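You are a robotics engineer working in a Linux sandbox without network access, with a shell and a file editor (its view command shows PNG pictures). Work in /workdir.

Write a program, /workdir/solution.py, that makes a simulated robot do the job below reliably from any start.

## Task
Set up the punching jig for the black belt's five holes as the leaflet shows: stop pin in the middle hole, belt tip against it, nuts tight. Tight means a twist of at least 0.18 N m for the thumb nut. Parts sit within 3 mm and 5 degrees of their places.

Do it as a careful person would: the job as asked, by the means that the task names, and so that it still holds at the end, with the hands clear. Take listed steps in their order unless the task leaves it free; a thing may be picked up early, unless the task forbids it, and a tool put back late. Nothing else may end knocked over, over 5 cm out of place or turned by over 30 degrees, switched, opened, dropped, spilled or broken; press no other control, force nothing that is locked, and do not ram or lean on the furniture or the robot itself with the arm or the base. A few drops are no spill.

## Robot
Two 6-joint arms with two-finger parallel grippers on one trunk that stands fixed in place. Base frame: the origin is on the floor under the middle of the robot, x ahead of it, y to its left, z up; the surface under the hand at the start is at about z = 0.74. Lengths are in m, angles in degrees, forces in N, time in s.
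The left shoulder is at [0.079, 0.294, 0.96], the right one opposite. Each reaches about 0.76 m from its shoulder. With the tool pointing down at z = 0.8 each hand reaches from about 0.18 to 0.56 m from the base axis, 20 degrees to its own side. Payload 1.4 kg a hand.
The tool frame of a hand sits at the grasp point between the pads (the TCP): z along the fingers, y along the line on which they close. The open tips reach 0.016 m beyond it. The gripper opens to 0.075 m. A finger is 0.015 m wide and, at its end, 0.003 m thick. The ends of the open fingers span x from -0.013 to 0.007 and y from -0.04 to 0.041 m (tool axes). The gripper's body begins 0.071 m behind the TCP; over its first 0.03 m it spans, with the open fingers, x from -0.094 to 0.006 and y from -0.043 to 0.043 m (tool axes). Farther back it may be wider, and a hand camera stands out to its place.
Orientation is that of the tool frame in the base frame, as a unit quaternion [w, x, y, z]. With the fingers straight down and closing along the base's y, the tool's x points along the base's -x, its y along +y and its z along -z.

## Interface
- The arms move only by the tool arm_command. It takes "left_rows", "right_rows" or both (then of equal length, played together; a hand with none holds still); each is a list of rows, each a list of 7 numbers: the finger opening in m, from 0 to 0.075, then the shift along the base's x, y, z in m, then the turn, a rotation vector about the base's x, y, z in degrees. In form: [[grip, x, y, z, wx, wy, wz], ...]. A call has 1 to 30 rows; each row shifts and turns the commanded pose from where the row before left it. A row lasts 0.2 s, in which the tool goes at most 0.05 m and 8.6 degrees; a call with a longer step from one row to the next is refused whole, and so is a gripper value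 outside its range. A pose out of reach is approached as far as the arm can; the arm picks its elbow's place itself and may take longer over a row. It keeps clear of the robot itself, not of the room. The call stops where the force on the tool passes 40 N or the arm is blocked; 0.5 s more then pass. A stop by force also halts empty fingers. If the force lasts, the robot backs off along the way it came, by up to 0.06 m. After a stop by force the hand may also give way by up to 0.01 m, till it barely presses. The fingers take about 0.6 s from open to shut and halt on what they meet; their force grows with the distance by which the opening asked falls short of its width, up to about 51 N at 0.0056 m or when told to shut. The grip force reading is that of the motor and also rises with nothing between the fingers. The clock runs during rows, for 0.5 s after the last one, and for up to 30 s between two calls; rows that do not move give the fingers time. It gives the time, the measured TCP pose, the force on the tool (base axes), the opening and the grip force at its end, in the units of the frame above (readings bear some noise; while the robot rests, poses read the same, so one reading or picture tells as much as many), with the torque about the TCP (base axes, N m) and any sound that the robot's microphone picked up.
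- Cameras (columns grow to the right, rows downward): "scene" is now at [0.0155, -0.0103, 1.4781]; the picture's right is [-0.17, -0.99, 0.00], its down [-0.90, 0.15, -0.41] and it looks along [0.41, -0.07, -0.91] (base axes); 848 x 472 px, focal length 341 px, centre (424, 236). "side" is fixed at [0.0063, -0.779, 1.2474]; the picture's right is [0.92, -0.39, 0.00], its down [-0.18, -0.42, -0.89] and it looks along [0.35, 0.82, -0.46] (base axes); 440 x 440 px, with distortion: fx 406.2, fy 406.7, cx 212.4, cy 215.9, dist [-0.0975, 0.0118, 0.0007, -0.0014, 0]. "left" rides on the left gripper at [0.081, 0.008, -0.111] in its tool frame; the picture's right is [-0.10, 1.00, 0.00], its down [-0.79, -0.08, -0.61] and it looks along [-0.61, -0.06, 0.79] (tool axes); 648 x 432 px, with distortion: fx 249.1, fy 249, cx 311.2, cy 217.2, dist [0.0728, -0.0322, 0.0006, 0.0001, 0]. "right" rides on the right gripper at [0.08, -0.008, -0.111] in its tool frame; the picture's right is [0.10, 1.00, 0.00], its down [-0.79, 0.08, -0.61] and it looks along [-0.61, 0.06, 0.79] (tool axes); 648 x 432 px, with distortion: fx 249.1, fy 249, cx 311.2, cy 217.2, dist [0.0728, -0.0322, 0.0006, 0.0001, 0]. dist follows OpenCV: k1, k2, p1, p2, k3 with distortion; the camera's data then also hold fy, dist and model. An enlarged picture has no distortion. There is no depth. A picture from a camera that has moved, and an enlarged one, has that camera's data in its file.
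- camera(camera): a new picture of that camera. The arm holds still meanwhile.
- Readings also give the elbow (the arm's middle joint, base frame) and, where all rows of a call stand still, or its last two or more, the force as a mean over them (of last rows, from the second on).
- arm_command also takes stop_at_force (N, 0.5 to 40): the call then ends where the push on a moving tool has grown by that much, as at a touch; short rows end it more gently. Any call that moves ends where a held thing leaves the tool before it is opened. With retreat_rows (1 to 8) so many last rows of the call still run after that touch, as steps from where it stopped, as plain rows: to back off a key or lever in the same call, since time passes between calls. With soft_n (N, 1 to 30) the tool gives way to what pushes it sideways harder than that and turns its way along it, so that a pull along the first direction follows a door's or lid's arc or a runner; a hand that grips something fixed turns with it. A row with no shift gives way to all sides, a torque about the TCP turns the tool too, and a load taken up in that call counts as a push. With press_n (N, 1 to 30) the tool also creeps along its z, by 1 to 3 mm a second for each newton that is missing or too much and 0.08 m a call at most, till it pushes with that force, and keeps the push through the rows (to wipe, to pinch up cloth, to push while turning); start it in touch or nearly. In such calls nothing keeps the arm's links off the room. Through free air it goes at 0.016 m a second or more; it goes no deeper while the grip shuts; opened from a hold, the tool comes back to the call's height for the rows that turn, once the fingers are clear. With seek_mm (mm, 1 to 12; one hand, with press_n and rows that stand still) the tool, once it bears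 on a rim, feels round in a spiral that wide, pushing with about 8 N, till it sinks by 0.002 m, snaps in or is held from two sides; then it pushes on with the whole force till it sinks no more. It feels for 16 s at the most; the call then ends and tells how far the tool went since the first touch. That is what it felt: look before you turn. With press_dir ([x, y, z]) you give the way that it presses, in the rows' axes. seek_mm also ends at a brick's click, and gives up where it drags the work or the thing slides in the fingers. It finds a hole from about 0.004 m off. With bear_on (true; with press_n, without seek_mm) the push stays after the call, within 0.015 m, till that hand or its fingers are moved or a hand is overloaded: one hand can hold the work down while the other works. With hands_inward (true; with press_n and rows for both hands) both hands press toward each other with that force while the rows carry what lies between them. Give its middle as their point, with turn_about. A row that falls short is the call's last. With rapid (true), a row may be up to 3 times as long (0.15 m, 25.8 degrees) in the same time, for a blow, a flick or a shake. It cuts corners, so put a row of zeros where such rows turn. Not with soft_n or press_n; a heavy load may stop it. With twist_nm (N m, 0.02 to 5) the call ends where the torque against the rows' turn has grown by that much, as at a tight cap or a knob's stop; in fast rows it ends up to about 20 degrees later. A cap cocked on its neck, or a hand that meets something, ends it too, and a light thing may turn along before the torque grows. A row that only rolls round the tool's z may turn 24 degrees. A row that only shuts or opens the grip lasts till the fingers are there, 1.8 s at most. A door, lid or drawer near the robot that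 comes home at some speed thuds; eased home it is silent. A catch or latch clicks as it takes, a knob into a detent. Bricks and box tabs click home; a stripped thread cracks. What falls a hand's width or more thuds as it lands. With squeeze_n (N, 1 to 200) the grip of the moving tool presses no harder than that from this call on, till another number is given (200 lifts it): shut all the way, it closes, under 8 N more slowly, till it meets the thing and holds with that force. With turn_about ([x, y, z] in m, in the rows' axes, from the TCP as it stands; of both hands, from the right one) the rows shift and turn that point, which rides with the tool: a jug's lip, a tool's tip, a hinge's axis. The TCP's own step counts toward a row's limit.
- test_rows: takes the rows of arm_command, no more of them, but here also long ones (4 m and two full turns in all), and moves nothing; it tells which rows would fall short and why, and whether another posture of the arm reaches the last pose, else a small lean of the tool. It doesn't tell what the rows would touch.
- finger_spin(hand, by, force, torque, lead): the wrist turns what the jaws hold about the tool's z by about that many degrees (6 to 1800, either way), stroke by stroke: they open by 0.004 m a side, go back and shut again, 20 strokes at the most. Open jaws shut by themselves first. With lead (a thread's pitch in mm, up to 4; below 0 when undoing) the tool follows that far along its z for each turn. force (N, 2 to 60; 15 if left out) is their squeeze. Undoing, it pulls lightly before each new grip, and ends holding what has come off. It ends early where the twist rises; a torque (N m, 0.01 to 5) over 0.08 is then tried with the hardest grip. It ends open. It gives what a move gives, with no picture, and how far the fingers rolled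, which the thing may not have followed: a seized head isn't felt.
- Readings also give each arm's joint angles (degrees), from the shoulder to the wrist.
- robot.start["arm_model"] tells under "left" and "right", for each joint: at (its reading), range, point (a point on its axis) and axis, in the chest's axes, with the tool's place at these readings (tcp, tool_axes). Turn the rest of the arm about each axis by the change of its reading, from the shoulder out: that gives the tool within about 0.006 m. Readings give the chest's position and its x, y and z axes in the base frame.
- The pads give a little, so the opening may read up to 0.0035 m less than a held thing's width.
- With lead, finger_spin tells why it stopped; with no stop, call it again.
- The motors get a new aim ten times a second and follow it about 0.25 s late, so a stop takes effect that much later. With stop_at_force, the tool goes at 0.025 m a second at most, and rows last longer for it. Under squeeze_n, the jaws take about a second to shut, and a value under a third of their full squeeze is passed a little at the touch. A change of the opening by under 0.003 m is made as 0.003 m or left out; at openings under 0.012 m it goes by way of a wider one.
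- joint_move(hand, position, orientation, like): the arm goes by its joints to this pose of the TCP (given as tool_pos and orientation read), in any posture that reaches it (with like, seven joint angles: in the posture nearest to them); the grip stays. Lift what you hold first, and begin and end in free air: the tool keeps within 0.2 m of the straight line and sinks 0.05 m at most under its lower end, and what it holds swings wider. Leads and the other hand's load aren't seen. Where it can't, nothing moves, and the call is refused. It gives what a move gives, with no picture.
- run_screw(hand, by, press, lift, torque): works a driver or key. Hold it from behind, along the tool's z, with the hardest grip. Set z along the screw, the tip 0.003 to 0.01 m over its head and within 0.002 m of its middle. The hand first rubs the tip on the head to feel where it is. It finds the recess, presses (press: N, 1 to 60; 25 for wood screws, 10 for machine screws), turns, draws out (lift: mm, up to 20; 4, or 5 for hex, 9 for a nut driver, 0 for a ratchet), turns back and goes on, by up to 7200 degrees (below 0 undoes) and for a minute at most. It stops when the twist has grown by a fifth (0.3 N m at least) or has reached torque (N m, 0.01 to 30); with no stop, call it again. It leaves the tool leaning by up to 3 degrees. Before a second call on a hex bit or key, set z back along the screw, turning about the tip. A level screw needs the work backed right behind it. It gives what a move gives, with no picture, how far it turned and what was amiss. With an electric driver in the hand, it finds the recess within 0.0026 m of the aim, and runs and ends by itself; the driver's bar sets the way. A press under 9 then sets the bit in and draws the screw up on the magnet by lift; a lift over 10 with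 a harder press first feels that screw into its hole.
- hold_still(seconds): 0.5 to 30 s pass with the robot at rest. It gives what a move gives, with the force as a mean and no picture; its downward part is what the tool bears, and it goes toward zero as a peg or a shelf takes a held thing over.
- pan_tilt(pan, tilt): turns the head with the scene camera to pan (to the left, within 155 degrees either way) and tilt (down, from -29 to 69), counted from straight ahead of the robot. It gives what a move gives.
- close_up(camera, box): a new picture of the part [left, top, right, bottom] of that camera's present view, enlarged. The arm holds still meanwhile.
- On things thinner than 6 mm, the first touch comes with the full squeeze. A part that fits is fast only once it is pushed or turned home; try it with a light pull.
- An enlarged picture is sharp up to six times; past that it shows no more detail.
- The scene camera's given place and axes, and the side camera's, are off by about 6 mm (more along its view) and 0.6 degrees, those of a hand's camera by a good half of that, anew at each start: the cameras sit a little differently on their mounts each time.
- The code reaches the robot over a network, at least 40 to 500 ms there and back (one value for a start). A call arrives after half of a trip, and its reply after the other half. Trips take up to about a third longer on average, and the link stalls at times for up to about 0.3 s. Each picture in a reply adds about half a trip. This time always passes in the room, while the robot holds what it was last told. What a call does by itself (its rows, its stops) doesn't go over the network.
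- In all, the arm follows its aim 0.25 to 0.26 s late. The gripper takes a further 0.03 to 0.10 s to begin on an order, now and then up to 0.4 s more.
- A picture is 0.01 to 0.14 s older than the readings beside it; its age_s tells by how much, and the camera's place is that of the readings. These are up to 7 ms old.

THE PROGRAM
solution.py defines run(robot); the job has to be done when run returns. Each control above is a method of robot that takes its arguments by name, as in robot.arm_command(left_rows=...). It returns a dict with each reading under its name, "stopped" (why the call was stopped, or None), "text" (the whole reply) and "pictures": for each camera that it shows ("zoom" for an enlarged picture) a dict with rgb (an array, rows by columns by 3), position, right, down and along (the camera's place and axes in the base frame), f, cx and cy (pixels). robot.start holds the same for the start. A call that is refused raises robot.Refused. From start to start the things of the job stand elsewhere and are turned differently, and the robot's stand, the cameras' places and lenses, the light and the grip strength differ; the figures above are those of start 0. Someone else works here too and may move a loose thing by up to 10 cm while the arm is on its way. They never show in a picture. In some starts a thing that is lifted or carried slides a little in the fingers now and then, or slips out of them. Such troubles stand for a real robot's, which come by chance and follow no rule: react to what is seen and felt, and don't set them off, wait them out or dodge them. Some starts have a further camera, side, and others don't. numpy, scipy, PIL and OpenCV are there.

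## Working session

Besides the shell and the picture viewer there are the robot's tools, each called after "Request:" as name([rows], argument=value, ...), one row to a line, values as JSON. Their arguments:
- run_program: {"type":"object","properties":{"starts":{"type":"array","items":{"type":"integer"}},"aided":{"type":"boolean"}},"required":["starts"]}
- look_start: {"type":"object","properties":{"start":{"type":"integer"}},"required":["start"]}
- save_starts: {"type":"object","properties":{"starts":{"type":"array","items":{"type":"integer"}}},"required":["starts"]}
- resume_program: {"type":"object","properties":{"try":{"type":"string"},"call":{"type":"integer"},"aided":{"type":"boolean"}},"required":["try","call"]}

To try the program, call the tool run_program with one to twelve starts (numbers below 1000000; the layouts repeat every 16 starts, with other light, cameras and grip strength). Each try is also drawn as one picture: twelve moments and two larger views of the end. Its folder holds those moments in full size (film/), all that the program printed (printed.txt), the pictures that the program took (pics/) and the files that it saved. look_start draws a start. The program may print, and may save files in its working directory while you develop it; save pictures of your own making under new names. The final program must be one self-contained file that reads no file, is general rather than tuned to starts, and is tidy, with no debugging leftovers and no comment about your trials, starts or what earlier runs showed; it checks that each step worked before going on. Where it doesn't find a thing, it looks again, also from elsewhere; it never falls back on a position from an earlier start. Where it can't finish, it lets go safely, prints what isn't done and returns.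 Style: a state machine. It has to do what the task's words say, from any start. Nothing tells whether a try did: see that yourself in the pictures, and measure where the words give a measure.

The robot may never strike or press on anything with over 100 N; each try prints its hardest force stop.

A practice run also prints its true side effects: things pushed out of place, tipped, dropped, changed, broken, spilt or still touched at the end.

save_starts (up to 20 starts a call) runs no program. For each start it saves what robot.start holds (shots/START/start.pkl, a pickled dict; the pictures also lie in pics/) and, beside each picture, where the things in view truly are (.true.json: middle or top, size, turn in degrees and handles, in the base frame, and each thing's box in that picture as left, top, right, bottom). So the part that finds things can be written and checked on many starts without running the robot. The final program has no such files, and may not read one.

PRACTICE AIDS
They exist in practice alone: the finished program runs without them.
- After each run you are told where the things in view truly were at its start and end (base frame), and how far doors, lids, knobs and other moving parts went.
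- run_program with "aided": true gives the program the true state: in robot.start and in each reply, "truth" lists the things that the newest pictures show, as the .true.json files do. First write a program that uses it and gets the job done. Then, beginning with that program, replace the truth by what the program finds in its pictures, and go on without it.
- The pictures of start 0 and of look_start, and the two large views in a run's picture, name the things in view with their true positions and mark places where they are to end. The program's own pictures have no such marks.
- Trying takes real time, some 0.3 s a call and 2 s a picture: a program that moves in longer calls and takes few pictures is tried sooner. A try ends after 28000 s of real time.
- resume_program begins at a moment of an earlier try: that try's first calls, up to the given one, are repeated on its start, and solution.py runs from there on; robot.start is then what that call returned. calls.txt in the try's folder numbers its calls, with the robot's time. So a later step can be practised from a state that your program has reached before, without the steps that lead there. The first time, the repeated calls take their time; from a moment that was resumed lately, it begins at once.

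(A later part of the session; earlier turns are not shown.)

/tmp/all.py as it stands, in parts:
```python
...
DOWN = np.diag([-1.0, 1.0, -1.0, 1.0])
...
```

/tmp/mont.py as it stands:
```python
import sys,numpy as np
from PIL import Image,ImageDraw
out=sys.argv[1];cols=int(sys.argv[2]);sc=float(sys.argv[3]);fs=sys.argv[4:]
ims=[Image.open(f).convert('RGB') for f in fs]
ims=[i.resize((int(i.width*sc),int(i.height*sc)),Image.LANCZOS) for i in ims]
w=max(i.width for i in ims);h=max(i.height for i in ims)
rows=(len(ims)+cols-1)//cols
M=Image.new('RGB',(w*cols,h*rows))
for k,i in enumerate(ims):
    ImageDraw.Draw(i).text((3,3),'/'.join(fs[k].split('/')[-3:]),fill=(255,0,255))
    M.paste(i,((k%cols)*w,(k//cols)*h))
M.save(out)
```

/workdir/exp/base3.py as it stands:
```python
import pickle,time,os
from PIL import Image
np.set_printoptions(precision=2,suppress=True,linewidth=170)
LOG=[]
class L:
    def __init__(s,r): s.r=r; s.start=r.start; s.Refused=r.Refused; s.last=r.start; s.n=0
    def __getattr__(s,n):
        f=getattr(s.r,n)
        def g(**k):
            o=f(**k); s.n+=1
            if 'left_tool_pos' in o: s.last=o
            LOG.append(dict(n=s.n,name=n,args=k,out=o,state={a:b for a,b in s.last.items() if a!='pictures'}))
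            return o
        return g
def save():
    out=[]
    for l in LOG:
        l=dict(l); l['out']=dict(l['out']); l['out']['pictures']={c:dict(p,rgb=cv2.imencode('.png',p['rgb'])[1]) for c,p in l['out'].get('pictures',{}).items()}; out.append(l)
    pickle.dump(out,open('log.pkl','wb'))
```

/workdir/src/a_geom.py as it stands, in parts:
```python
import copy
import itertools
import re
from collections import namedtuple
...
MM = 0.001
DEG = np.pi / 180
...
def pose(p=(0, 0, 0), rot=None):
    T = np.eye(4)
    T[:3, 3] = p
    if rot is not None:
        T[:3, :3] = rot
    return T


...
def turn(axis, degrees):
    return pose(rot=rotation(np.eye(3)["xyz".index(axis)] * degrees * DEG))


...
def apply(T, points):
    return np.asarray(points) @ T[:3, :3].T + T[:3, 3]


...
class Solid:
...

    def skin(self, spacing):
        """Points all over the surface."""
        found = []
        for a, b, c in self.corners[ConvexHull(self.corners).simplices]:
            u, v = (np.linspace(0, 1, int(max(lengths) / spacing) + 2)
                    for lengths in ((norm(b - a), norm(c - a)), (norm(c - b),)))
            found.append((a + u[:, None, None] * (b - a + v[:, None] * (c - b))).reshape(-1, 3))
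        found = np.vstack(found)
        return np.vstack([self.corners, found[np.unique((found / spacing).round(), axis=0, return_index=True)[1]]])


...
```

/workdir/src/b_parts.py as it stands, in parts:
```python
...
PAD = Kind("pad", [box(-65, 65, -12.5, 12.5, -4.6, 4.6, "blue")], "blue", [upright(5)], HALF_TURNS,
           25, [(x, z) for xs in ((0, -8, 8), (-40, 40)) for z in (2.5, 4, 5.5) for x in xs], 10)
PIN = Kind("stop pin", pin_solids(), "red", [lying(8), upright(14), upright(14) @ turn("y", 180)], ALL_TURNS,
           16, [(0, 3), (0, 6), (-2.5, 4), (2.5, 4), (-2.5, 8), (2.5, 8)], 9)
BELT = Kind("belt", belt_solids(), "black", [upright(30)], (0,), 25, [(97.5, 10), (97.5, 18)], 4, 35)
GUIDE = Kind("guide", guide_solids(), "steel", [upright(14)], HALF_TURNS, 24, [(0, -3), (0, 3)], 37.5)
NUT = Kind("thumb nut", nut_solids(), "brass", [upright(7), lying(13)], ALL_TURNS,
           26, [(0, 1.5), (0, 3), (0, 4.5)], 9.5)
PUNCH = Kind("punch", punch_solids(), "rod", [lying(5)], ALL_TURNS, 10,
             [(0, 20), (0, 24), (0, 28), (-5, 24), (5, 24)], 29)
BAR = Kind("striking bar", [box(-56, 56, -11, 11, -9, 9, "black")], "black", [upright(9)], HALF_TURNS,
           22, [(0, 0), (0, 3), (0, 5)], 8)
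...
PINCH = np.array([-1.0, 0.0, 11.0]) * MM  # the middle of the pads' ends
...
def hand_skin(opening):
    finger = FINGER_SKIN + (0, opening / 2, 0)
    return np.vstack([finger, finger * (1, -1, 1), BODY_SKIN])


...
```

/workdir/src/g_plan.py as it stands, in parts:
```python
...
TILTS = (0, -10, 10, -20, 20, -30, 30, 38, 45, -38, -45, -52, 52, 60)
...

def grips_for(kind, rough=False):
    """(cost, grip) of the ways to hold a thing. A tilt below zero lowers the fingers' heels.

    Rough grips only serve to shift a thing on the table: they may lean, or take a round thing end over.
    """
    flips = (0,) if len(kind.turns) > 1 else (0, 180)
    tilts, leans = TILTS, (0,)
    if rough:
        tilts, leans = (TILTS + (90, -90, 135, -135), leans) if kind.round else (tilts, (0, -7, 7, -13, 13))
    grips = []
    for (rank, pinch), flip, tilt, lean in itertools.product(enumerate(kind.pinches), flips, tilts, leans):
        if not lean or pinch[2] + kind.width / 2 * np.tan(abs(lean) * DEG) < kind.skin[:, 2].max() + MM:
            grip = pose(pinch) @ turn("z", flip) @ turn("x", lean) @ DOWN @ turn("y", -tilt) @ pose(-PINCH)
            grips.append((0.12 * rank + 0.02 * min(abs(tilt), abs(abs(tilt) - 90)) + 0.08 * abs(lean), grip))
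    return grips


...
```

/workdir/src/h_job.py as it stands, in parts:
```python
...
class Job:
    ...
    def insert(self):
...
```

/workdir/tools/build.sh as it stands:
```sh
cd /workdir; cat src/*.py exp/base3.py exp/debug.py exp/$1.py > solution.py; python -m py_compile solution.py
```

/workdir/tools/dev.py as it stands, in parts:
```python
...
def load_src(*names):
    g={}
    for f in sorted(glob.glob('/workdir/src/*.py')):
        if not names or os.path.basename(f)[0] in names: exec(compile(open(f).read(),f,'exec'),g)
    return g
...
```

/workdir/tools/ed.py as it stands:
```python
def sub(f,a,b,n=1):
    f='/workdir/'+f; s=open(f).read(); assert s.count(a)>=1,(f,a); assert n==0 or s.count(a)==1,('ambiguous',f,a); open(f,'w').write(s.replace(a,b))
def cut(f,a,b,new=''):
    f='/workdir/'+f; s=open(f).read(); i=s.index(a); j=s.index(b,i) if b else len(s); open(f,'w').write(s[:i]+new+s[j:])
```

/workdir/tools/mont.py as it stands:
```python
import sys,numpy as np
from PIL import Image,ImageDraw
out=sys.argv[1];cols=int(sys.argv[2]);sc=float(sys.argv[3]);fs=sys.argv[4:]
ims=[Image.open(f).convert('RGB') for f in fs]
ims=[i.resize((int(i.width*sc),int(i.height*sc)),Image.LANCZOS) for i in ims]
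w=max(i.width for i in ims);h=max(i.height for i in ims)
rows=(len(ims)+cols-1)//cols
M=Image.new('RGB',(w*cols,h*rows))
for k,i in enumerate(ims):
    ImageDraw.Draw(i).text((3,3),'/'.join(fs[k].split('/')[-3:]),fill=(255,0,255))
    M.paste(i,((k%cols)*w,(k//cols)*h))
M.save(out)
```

```bash
cd /workdir && awk '/== approach guide/{c++} c>=1' runs/020_start6/debug.txt | cut -c1-170 | head -64; grep -n "plan left\|plan right\|TROUBLE" runs/020_start6/debug.txt | cut -c1-200 | head -12
```

```text
244 == approach guide t=420
246   settle 1 calls, left [ 0.68 -1.15 -0.85 -0.09 -0.08 -0.12]
247   fit 7 H guide q0.81 464 [-2.5   2.16  1.66  0.23  0.01 -0.26]
250   settle 2 calls, left [ 0.31 -0.04 -0.95  0.04  0.1   0.1 ]
251   fit 8 H guide q0.71 477 [ 0.07 -1.49  0.22  0.02 -0.03 -0.17]
255   settle 4 calls, left [ 0.42 -0.03 -0.03 -0.07 -0.15  0.1 ]
255 == grasp guide t=448
256     step [ 0.17 -0.01 -5.  ] short [ 0.31 -0.05 -0.17] F [-1.  -0.1  1.1] T [-0.01 -0.01  0.  ]
257     step [ 0.22 -0.03 -5.  ] short [-0.26  0.66  0.02] F [-1.   1.5  1.1] T [ 0.03 -0.05  0.01]
258     step [ 0.03  0.25 -5.  ] short [-0.27 -0.14 -0.31] F [0.4 0.3 1.4] T [-0.02  0.    0.01]
259     step [-0.09  0.09 -5.  ] short [ 0.9  -0.22  0.71] F [-0.5  0.3  1.8] T [0.07 0.07 0.03]
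260     step [ 0.31 -0.03 -5.  ] short [ 1.74 -1.48 -2.85] F [0.5 0.2 3.7] T [-0.11 -0.02  0.  ]
261     step [ 0.88 -0.61 -5.  ] short [ 2.61 -1.96 -4.64] F [ 2.  -1.1 10.9] T [-0.47 -0.05  0.09]
262     step [0.   0.   6.23] short [-1.53  1.44  5.37] F [ 1.7 -1.9 -0.8] T [-0.04  0.04 -0.02]
262   lower -> 7.6 off [-2.4   1.43  8.45]
262    TROUBLE the fingers can't get down to the guide
262 == recover guide t=457
265 == survey guide t=463
267   settle 0 calls, left [ 0.53  0.47 -2.23 -0.1  -0.05 -0.04]
271   fit 12 S guide q0.81 396 [ 1.93 -1.31 -1.09 -0.16  0.09  0.36]
272   fit 13 S guide q0.19 469 [-3.37 -3.12 -0.31 -0.01 -0.04  1.8 ]
272   guesses guide ['0.70@0.203,0.235', '0.70@0.389,-0.078'] -> [0.21 0.23 0.75]
272 == plan guide t=471
274    plan left tilt -20 pinch [ 0.  0. -3.] open 0.038 final False [-33.  31. 132.  38.   2. -25.] [-24.  25. 141.   9. -21.  83.]
274 == approach guide t=471
276   settle 1 calls, left [-0.32  1.35 -0.39  0.18  0.21  0.29]
277   fit 14 H guide q0.76 506 [-2.32  2.29  1.11  0.25  0.11 -0.48]
282   settle 4 calls, left [-0.57  0.18  1.11 -0.09 -0.16 -0.05]
283   fit 15 H guide q0.71 485 [ 0.17 -0.23 -0.04  0.19 -0.    0.37]
283   settle 0 calls, left [-0.39 -0.03  1.07 -0.09 -0.16  0.33]
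283 == grasp guide t=493
284     step [-0.16 -0.01 -5.  ] short [ 0.33  0.28 -0.99] F [-1.3  0.   0. ] T [ 0.   -0.03 -0.02]
285     step [ 0.04  0.11 -5.  ] short [ 0.49 -0.71 -0.38] F [ 0.6 -0.5  0. ] T [ 0.    0.07 -0.01]
286     step [ 0.22 -0.22 -5.  ] short [-0.17  0.07  0.42] F [ 1.2 -0.4  0.9] T [ 0.04 -0.01  0.03]
287     step [ 0.06 -0.1  -5.  ] short [-0.91 -0.11  0.11] F [ 1.2 -1.1 -1.7] T [ 0.    0.   -0.02]
288     step [-0.33 -0.11 -5.  ] short [-0.23  0.38 -0.79] F [1.  0.3 1.3] T [0.01 0.03 0.  ]
289     step [-0.29  0.09 -4.64] short [-0.28  0.28  0.58] F [0.  0.  0.8] T [0.01 0.   0.01]
289   lower -> 0.4 off [ 0.71 -0.41  0.42]
292   fit 16 H guide q0.63 449 [ 1.21  1.35  1.8   0.78  0.98 -0.41]
292    grip 0.0239 52.9 None Tz 0.0
292 == carry guide t=505
295   settle 1 calls, left [ 1.39 -0.09  0.64  0.05 -0.15  0.1 ]
295 == insert guide t=514
296     step [ 0.56 -0.03 -5.  ] short [-0.45  0.55 -1.66] F [ 1.3  0.1 -3.5] T [-0.01  0.02 -0.01]
297     step [ 0.15  0.2  -5.  ] short [0.16 0.2  0.71] F [-0.4  0.6 -2.3] T [0.   0.02 0.05]
298     step [ 0.16  0.2  -5.  ] short [-0.53  0.2  -0.39] F [-1.1 -0.7 -2.8] T [-0.02  0.03  0.  ]
299     step [-0.12  0.2  -5.  ] short [ 0.99 -0.11  0.69] F [-0.6  1.1 -2.7] T [ 0.01  0.02 -0.01]
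300     step [ 0.33  0.07 -5.  ] short [-0.15 -0.42 -0.19] F [-1.7  0.7 -2.3] T [0.03 0.09 0.01]
301     step [ 0.14 -0.12 -5.  ] short [-0.36  0.46 -0.48] F [-1.4  0.4 -2.9] T [ 0.01 -0.02  0.02]
302     step [-0.06  0.11 -5.  ] short [-0.34 -0.19  0.51] F [ 0.  -0.2 -2.9] T [ 0.02 -0.01 -0.01]
303     step [-0.17 -0.01 -5.  ] short [ 0.21  0.58 -0.27] F [ 0.3  0.3 -2.8] T [-0.02  0.01 -0.02]
304     step [-0.02  0.23 -5.  ] short [-0.3  -0.17  0.11] F [-0.5 -1.  -3. ] T [-0.01  0.02  0.03]
305     step [-0.13  0.07 -5.  ] short [ 0.38 -0.04  0.09] F [ 0.7  0.2 -3.6] T [-0.01 -0.08 -0.03]
306     step [ 0.07  0.02 -1.5 ] short [ 0.67  0.44 -0.99] F [-1.   0.7  0.1] T [ 0.01  0.06 -0.04]
307     step [ 0.31  0.19 -1.5 ] short [ 0.22  0.11 -1.01] F [-3.3 -0.2  3.8] T [ 0.34 -0.06 -0.03]
308     step [ 0.28  0.16 -1.5 ] short [ 0.86  0.66 -1.28] F [0.4 2.  6.6] T [ 0.53  0.06 -0.08]
309     step [0.   0.   2.35] short [-0.11  0.2   2.07] F [1.9 0.3 2.4] T [ 0.35  0.02 -0.01]
309   lower -> 1.5 off [-1.17 -1.1   1.8 ]
309 == release guide t=532
312 == survey guide t=538
314   settle 0 calls, left [-0.95 -0.82  0.21 -0.06  0.1  -0.3 ]
317 == plan guide t=546
319    plan right tilt -0 pinch [ 0.  0. -3.] open 0.038 final True [63. 62. 62. 57. -0. -3.] [39. 44. 89. 47. -0. 51.]
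319 == approach guide t=546
9:244    plan left tilt -30 pinch [ 0.  0. -3.] open 0.038 final False [-39.  38. 126.  45.   9. -16.] [-19.  34. 132.  21. -29.  77.]
25:262    TROUBLE the fingers can't get down to the guide
33:274    plan left tilt -20 pinch [ 0.  0. -3.] open 0.038 final False [-33.  31. 132.  38.   2. -25.] [-24.  25. 141.   9. -21.  83.]
72:319    plan right tilt -0 pinch [ 0.  0. -3.] open 0.038 final True [63. 62. 62. 57. -0. -3.] [39. 44. 89. 47. -0. 51.]
122:372    plan right tilt -0 pinch [0.  0.  1.5] open 0.04 final True [  4.  16. 145.  18.  -0.  56.] [ 33.  48.  75.  57.  -0. -93.]
250:525    plan right tilt -0 pinch [0.  0.  1.5] open 0.04 final True [-20.  35. 114.  32.  -0.  65.] [ 21.  24. 116.  40.  -0. -96.]
286:563    TROUBLE the thumb nut does not sit right
294:574    plan right tilt -0 pinch [0.  0.  1.5] open 0.04 final True [ 22.  23. 115.  41.  -0. -97.] [ 21.  24. 116.  40.  -0. -96.]
419:719    plan right tilt -0 pinch [ 0.  0. 20.] open 0.024 final True [ 7. 38. 92. 49. -0. 83.] [ 33.  39.  87.  54.  -0. -93.]
471:773    plan right tilt -0 pinch [ 0.  0. 24.] open 0.024 final True [ 2. 37. 93. 50. -0. 88.] [ 31.  36.  91.  53.  -0. -91.]
521:826    plan right tilt -0 pinch [ 0.  0. 20.] open 0.024 final True [-3. 38. 93. 49. -0. 93.] [  28.   32.   98.   50.   -0. -103.]
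573:885    plan right tilt -0 pinch [ 0.  0. 20.] open 0.024 final True [-8. 38. 92. 50. -0. 98.] [  25.   30.  101.   48.   -0. -100.]
```

```bash
cd /workdir && sed -n 250,330p runs/020_start6/debug.txt | cut -c1-150
```

```text
525    plan right tilt -0 pinch [0.  0.  1.5] open 0.04 final True [-20.  35. 114.  32.  -0.  65.] [ 21.  24. 116.  40.  -0. -96.]
525 == approach thumb nut t=1012
527   settle 1 calls, left [ 0.23  0.21  0.17 -0.08 -0.07 -0.02]
528   fit 50 H nut q0.76 184 [-1.53 -2.15 -1.47 -0.33  0.26 -0.02]
533   settle 4 calls, left [-0.11 -0.22  0.58 -0.02 -0.14  0.03]
534   fit 51 H nut q0.75 254 [ 0.1  -0.01  0.23 -0.32 -0.05  0.  ]
534   settle 0 calls, left [-0.02 -0.23  0.81 -0.02 -0.14  0.03]
534 == grasp thumb nut t=1033
535     step [-0.01 -0.09 -5.  ] short [-0.44  0.83 -0.63] F [-0.9  0.3  1.1] T [-0.02  0.   -0.02]
536     step [-0.18  0.28 -5.  ] short [-0.23  0.19 -0.02] F [-0.7  0.1 -0.7] T [0.04 0.02 0.  ]
537     step [-0.2   0.24 -5.  ] short [0.16 0.15 0.25] F [0.1 1.1 1.8] T [-0.03  0.01  0.01]
538     step [-0.06  0.21 -1.5 ] short [-0.37  0.12 -0.01] F [-0.6  0.7  0.7] T [ 0.   -0.02  0.  ]
538   lower -> -0.4 off [ 0.46 -0.43 -0.4 ]
541   fit 52 H nut q0.70 166 [-0.02  0.21  0.64 -0.51  0.47 -0.  ]
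541    grip 0.0248 52.5 None Tz 0.01
541 == carry thumb nut t=1043
544   settle 1 calls, left [-0.74 -0.28 -2.11 -0.03 -0.03  0.07]
544 == align thumb nut t=1052
546   fit 53 H jig q0.68 1350 [-0.54  0.19 -0.07 -0.03 -0.08 -0.04]
546   fit 54 H nut q0.81 259 [ 0.24 -0.5  -0.5  -1.17 -0.46  0.  ]
549   settle 3 calls, left [ 0.11 -0.29  0.16 -0.06  0.13 -0.14]
551   fit 55 H jig q0.64 1297 [ 0.14 -0.41  0.32  0.01 -0.06 -0.1 ]
551   fit 56 H nut q0.80 256 [-0.05  0.19  0.17  0.18 -0.07  0.  ]
551 == insert thumb nut t=1058
552     step [ 0.06 -0.31 -2.76] short [-0.34 -0.51 -0.37] F [ 0.1 -0.9 -0.4] T [ 0.01  0.05 -0.01]
553     step [-0.1  -0.39 -1.5 ] short [ 1.4  -0.01  0.19] F [0.4 0.8 0.4] T [-0.01  0.01  0.  ]
554     step [ 0.   0.  -1.5] short [-0.61  0.41  0.61] F [-1.8 -0.4  1.6] T [0.01 0.   0.  ]
555     step [ 0.   0.  -1.5] short [ 0.22 -0.41 -1.31] F [-0.8 -1.   3.1] T [-0.05 -0.02 -0.03]
556     step [ 0.   0.  -1.5] short [-0.1   0.3  -1.29] F [-1.2 -1.6  4.6] T [-0.09 -0.09 -0.02]
557     step [ 0.   0.  -1.5] short [ 0.2   0.22 -1.11] F [-0.1 -1.3  9.7] T [-0.07 -0.03  0.04]
558     step [0.   0.   2.28] short [-0.08 -0.3   1.78] F [-1.1 -1.6  3.2] T [-0.06  0.01 -0.02]
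558   lower -> -0.7 off [-0.87  0.37 -0.21]
558 == release thumb nut t=1070
561 == check thumb nut t=1076
562   fit 57 H jig q0.65 949 [-0.33  0.57 -0.02  0.03  0.04  0.1 ]
563   fit 58 H nut q0.58 274 [-2.74  2.24  1.12  0.42 -1.22  0.02]
563    TROUBLE the thumb nut does not sit right
563 == recover thumb nut t=1076
566 == survey thumb nut t=1083
568   settle 0 calls, left [ 0.02 -0.84  0.39 -0.03  0.13  0.14]
572   fit 60 S nut q0.76 195 [ 0.49  0.47 -0.03 -0.1  -0.01 -0.  ]
572   fit 61 S nut q0.76 195 [ 1.39  0.76  0.32 -0.09 -0.02 -0.  ]
572   guesses thumb nut ['0.70@0.356,-0.136', '0.70@0.358,-0.138'] -> [ 0.36 -0.14  0.81]
572 == plan thumb nut t=1091
574    plan right tilt -0 pinch [0.  0.  1.5] open 0.04 final True [ 22.  23. 115.  41.  -0. -97.] [ 21.  24. 116.  40.  -0. -96.]
574 == approach thumb nut t=1091
577   settle 2 calls, left [ 0.37 -0.56  0.74  0.04 -0.02  0.31]
578   fit 62 H nut q0.58 280 [-1.06 -1.    1.06  0.15 -0.52 -0.01]
580   settle 1 calls, left [ 0.44  0.38 -0.36 -0.05  0.08  0.05]
581   fit 63 H nut q0.52 259 [ 0.31  0.95  0.78  0.02 -0.18  0.  ]
585   settle 4 calls, left [ 0.14 -0.38  0.45  0.06 -0.15 -0.2 ]
585 == grasp thumb nut t=1117
586     step [ 0.06 -0.15 -5.  ] short [-0.36 -0.36 -0.63] F [-0.3  0.2  1. ] T [-0.01 -0.01  0.  ]
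587     step [-0.11 -0.23 -5.  ] short [-0.45  0.36 -0.21] F [ 0.6 -0.1  2.1] T [-0.02  0.08 -0.01]
588     step [-0.25  0.01 -5.  ] short [-0.37 -0.   -1.13] F [-0.6  0.2  1.1] T [0.   0.02 0.01]
589     step [-0.3   0.   -2.03] short [-0.41  0.    0.56] F [-0.5  0.9  1.6] T [0.   0.02 0.01]
589   lower -> 0.4 off [ 0.86 -0.    0.44]
592   fit 64 H nut q0.72 181 [ 0.18 -0.05 -1.11 -4.91 -1.19  0.02]
592    grip 0.0248 52.7 None Tz -0.01
592 == carry thumb nut t=1126
594   settle 1 calls, left [-0.09  0.32 -0.81  0.03 -0.06  0.17]
594 == align thumb nut t=1130
596   fit 65 H jig q0.69 1304 [ 0.49 -0.85 -0.14  0.03 -0.09 -0.17]
596   fit 66 H nut q0.76 295 [ 0.39 -0.81 -1.23 -1.75 -0.56 -0.  ]
598   settle 2 calls, left [ 0.3  -0.32  0.86  0.   -0.04 -0.27]
600   fit 67 H jig q0.65 1274 [ 0.13  0.11  0.42  0.03 -0.03 -0.03]
600   fit 68 H nut q0.76 295 [ 0.04 -0.05 -0.12  0.14 -0.04  0.  ]
600 == insert thumb nut t=1134
601     step [ 0.13 -0.06 -1.69] short [-0.37 -0.24 -1.  ] F [ 0.2 -0.2 -0.1] T [-0.03  0.   -0.01]
602     step [-0.07 -0.13 -1.5 ] short [ 0.9  -0.52  0.27] F [ 0.7  0.1 -0.1] T [-0.03  0.   -0.02]
603     step [ 0.32 -0.29 -1.5 ] short [ 0.61  0.02 -0.8 ] F [ 0.7 -0.2  0.2] T [0.04 0.   0.  ]
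604     step [ 0.   0.  -1.5] short [0.28 0.41 0.09] F [-0.6 -0.4 -0.1] T [ 0.02 -0.01 -0.01]
605     step [ 0.   0.  -1.5] short [ 0.19  0.31 -0.91] F [ 0.1 -0.6  4.1] T [-0.04 -0.05  0.02]
606     step [0.   0.   1.35] short [-0.5   0.22  0.95] F [-1.9 -0.3  0.8] T [ 0.02 -0.01 -0.03]
606   lower -> -0.2 off [-1.06 -0.53  0.24]
606 == release thumb nut t=1144
609 == check thumb nut t=1150
610   fit 69 H jig q0.67 934 [-0.09  0.35  0.39  0.05  0.05 -0.02]
611   fit 70 H nut q0.69 293 [-0.05 -0.19  0.17 -0.02 -0.11  0.  ]
611    sits [ 0.25 -0.02  7.    0.    0.    0.  ]
611 == plan thumb nut t=1150
```

```bash
cd /workdir/runs/020_start6/fits && python /workdir/tools/mont.py /tmp/m.png 2 1 058_nut.jpg 056_nut.jpg 070_nut.jpg 063_nut.jpg
```

```text
(no output)
```

View /tmp/m.png

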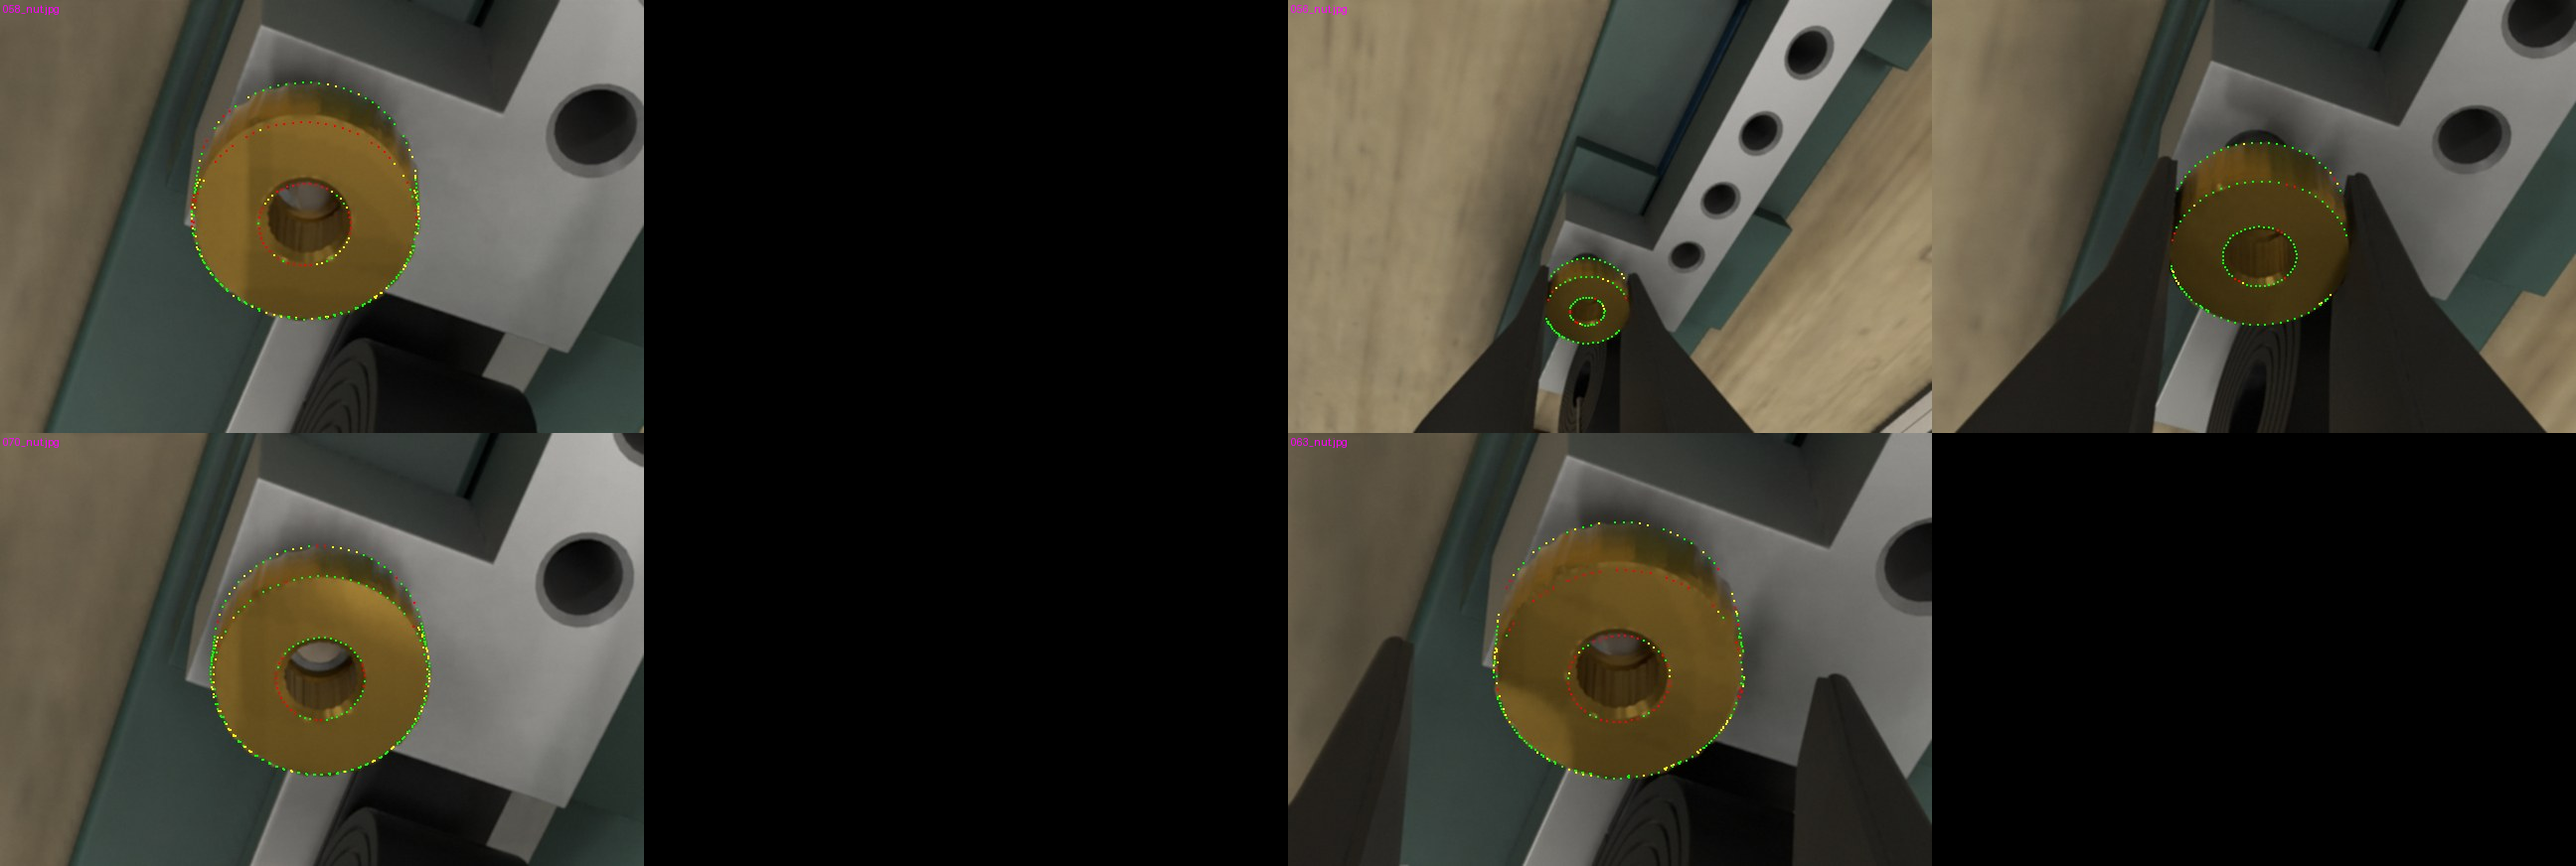

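```bash
cd /workdir && cat > /tmp/e3.py <<'EOF'
import sys; sys.path.insert(0,'/workdir/tools')
from ed import *
sub('src/a_geom.py','import copy\n','import copy\nimport functools\n')
sub('src/a_geom.py','''    def skin(self, spacing):''','''    def touches(self, points, margin):
        return np.any(np.all(points @ self.planes[:, :3].T + self.planes[:, 3] < margin, axis=1))

    def skin(self, spacing):''')
sub('src/g_plan.py','def grips_for(kind, rough=False):','@functools.cache\ndef grips_for(kind, rough=False):')
sub('src/g_plan.py','''    grips = []
    for (rank''','''    grips, skin = [], hand_skin(kind.width + 7 * MM)
    for (rank''')
sub('src/g_plan.py','''        if not lean or pinch[2] + kind.width / 2 * np.tan(abs(lean) * DEG) < kind.skin[:, 2].max() + MM:
            grip = pose(pinch) @ turn("z", flip) @ turn("x", lean) @ DOWN @ turn("y", -tilt) @ pose(-PINCH)
            grips.append((0.12 * rank + 0.02 * min(abs(tilt), abs(abs(tilt) - 90)) + 0.08 * abs(lean), grip))
''','''        upright_grip = pose(pinch) @ turn("z", flip) @ DOWN @ turn("y", -tilt) @ pose(-PINCH)
        fouls = any(solid.touches(apply(upright_grip, skin), 2 * MM) for solid in kind.solids)
        misses = pinch[2] + kind.width / 2 * np.tan(abs(lean) * DEG) > kind.skin[:, 2].max() + MM
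        if not fouls and not misses:
            cost = 0.12 * rank + 0.02 * min(abs(tilt), abs(abs(tilt) - 90)) + 0.08 * abs(lean)
            grips.append((cost, pose(pinch) @ turn("x", lean) @ pose(-pinch) @ upright_grip))
''')
EOF
python /tmp/e3.py; cat > /tmp/t.py <<'EOF'
import sys,time; sys.path.insert(0,'/workdir/tools')
from dev import *
g=load_src(); globals().update(g)
for k in (PAD,PIN,BELT,GUIDE,NUT,PUNCH,BAR):
    t=time.time(); a=grips_for(k); b=grips_for(k,True)
    print(k.name,len(a),len(k.pinches)*len(TILTS),len(b),'%.1fs'%(time.time()-t),sorted({(round(apply(x,PINCH)[2]*1e3),round(np.degrees(np.arctan2(-x[2,0],-x[2,2])))) for c,x in a}) if k is GUIDE else '')
EOF
python /tmp/t.py; sh tools/build.sh full
```

```text
pad 204 210 612 0.6s 
stop pin 84 84 108 0.3s 
belt 54 28 270 0.2s 
guide 18 28 90 0.7s [(-3, -10), (-3, 0), (-3, 10), (-3, 20), (-3, 30), (-3, 38), (-3, 45), (-3, 52), (3, -20), (3, -10), (3, 0), (3, 10), (3, 20), (3, 30), (3, 38), (3, 45), (3, 52), (3, 60)]
thumb nut 42 42 54 0.2s 
punch 31 70 49 0.2s 
striking bar 42 42 210 0.1s 
```

```bash
cd /workdir && sed -i 's/grips, skin = \[\], hand_skin(kind.width + 7 \* MM)/grips, skin = [], hand_skin(kind.width + 14 * MM)/' src/g_plan.py && python /tmp/t.py | cut -c1-60; sh tools/build.sh full
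```

```text
pad 204 210 612 0.4s 
stop pin 84 84 108 0.4s 
belt 54 28 270 0.2s 
guide 18 28 90 0.6s [(-3, -10), (-3, 0), (-3, 10), (-3, 20),
thumb nut 42 42 54 0.2s 
punch 70 70 90 0.2s 
striking bar 42 42 210 0.1s 
```

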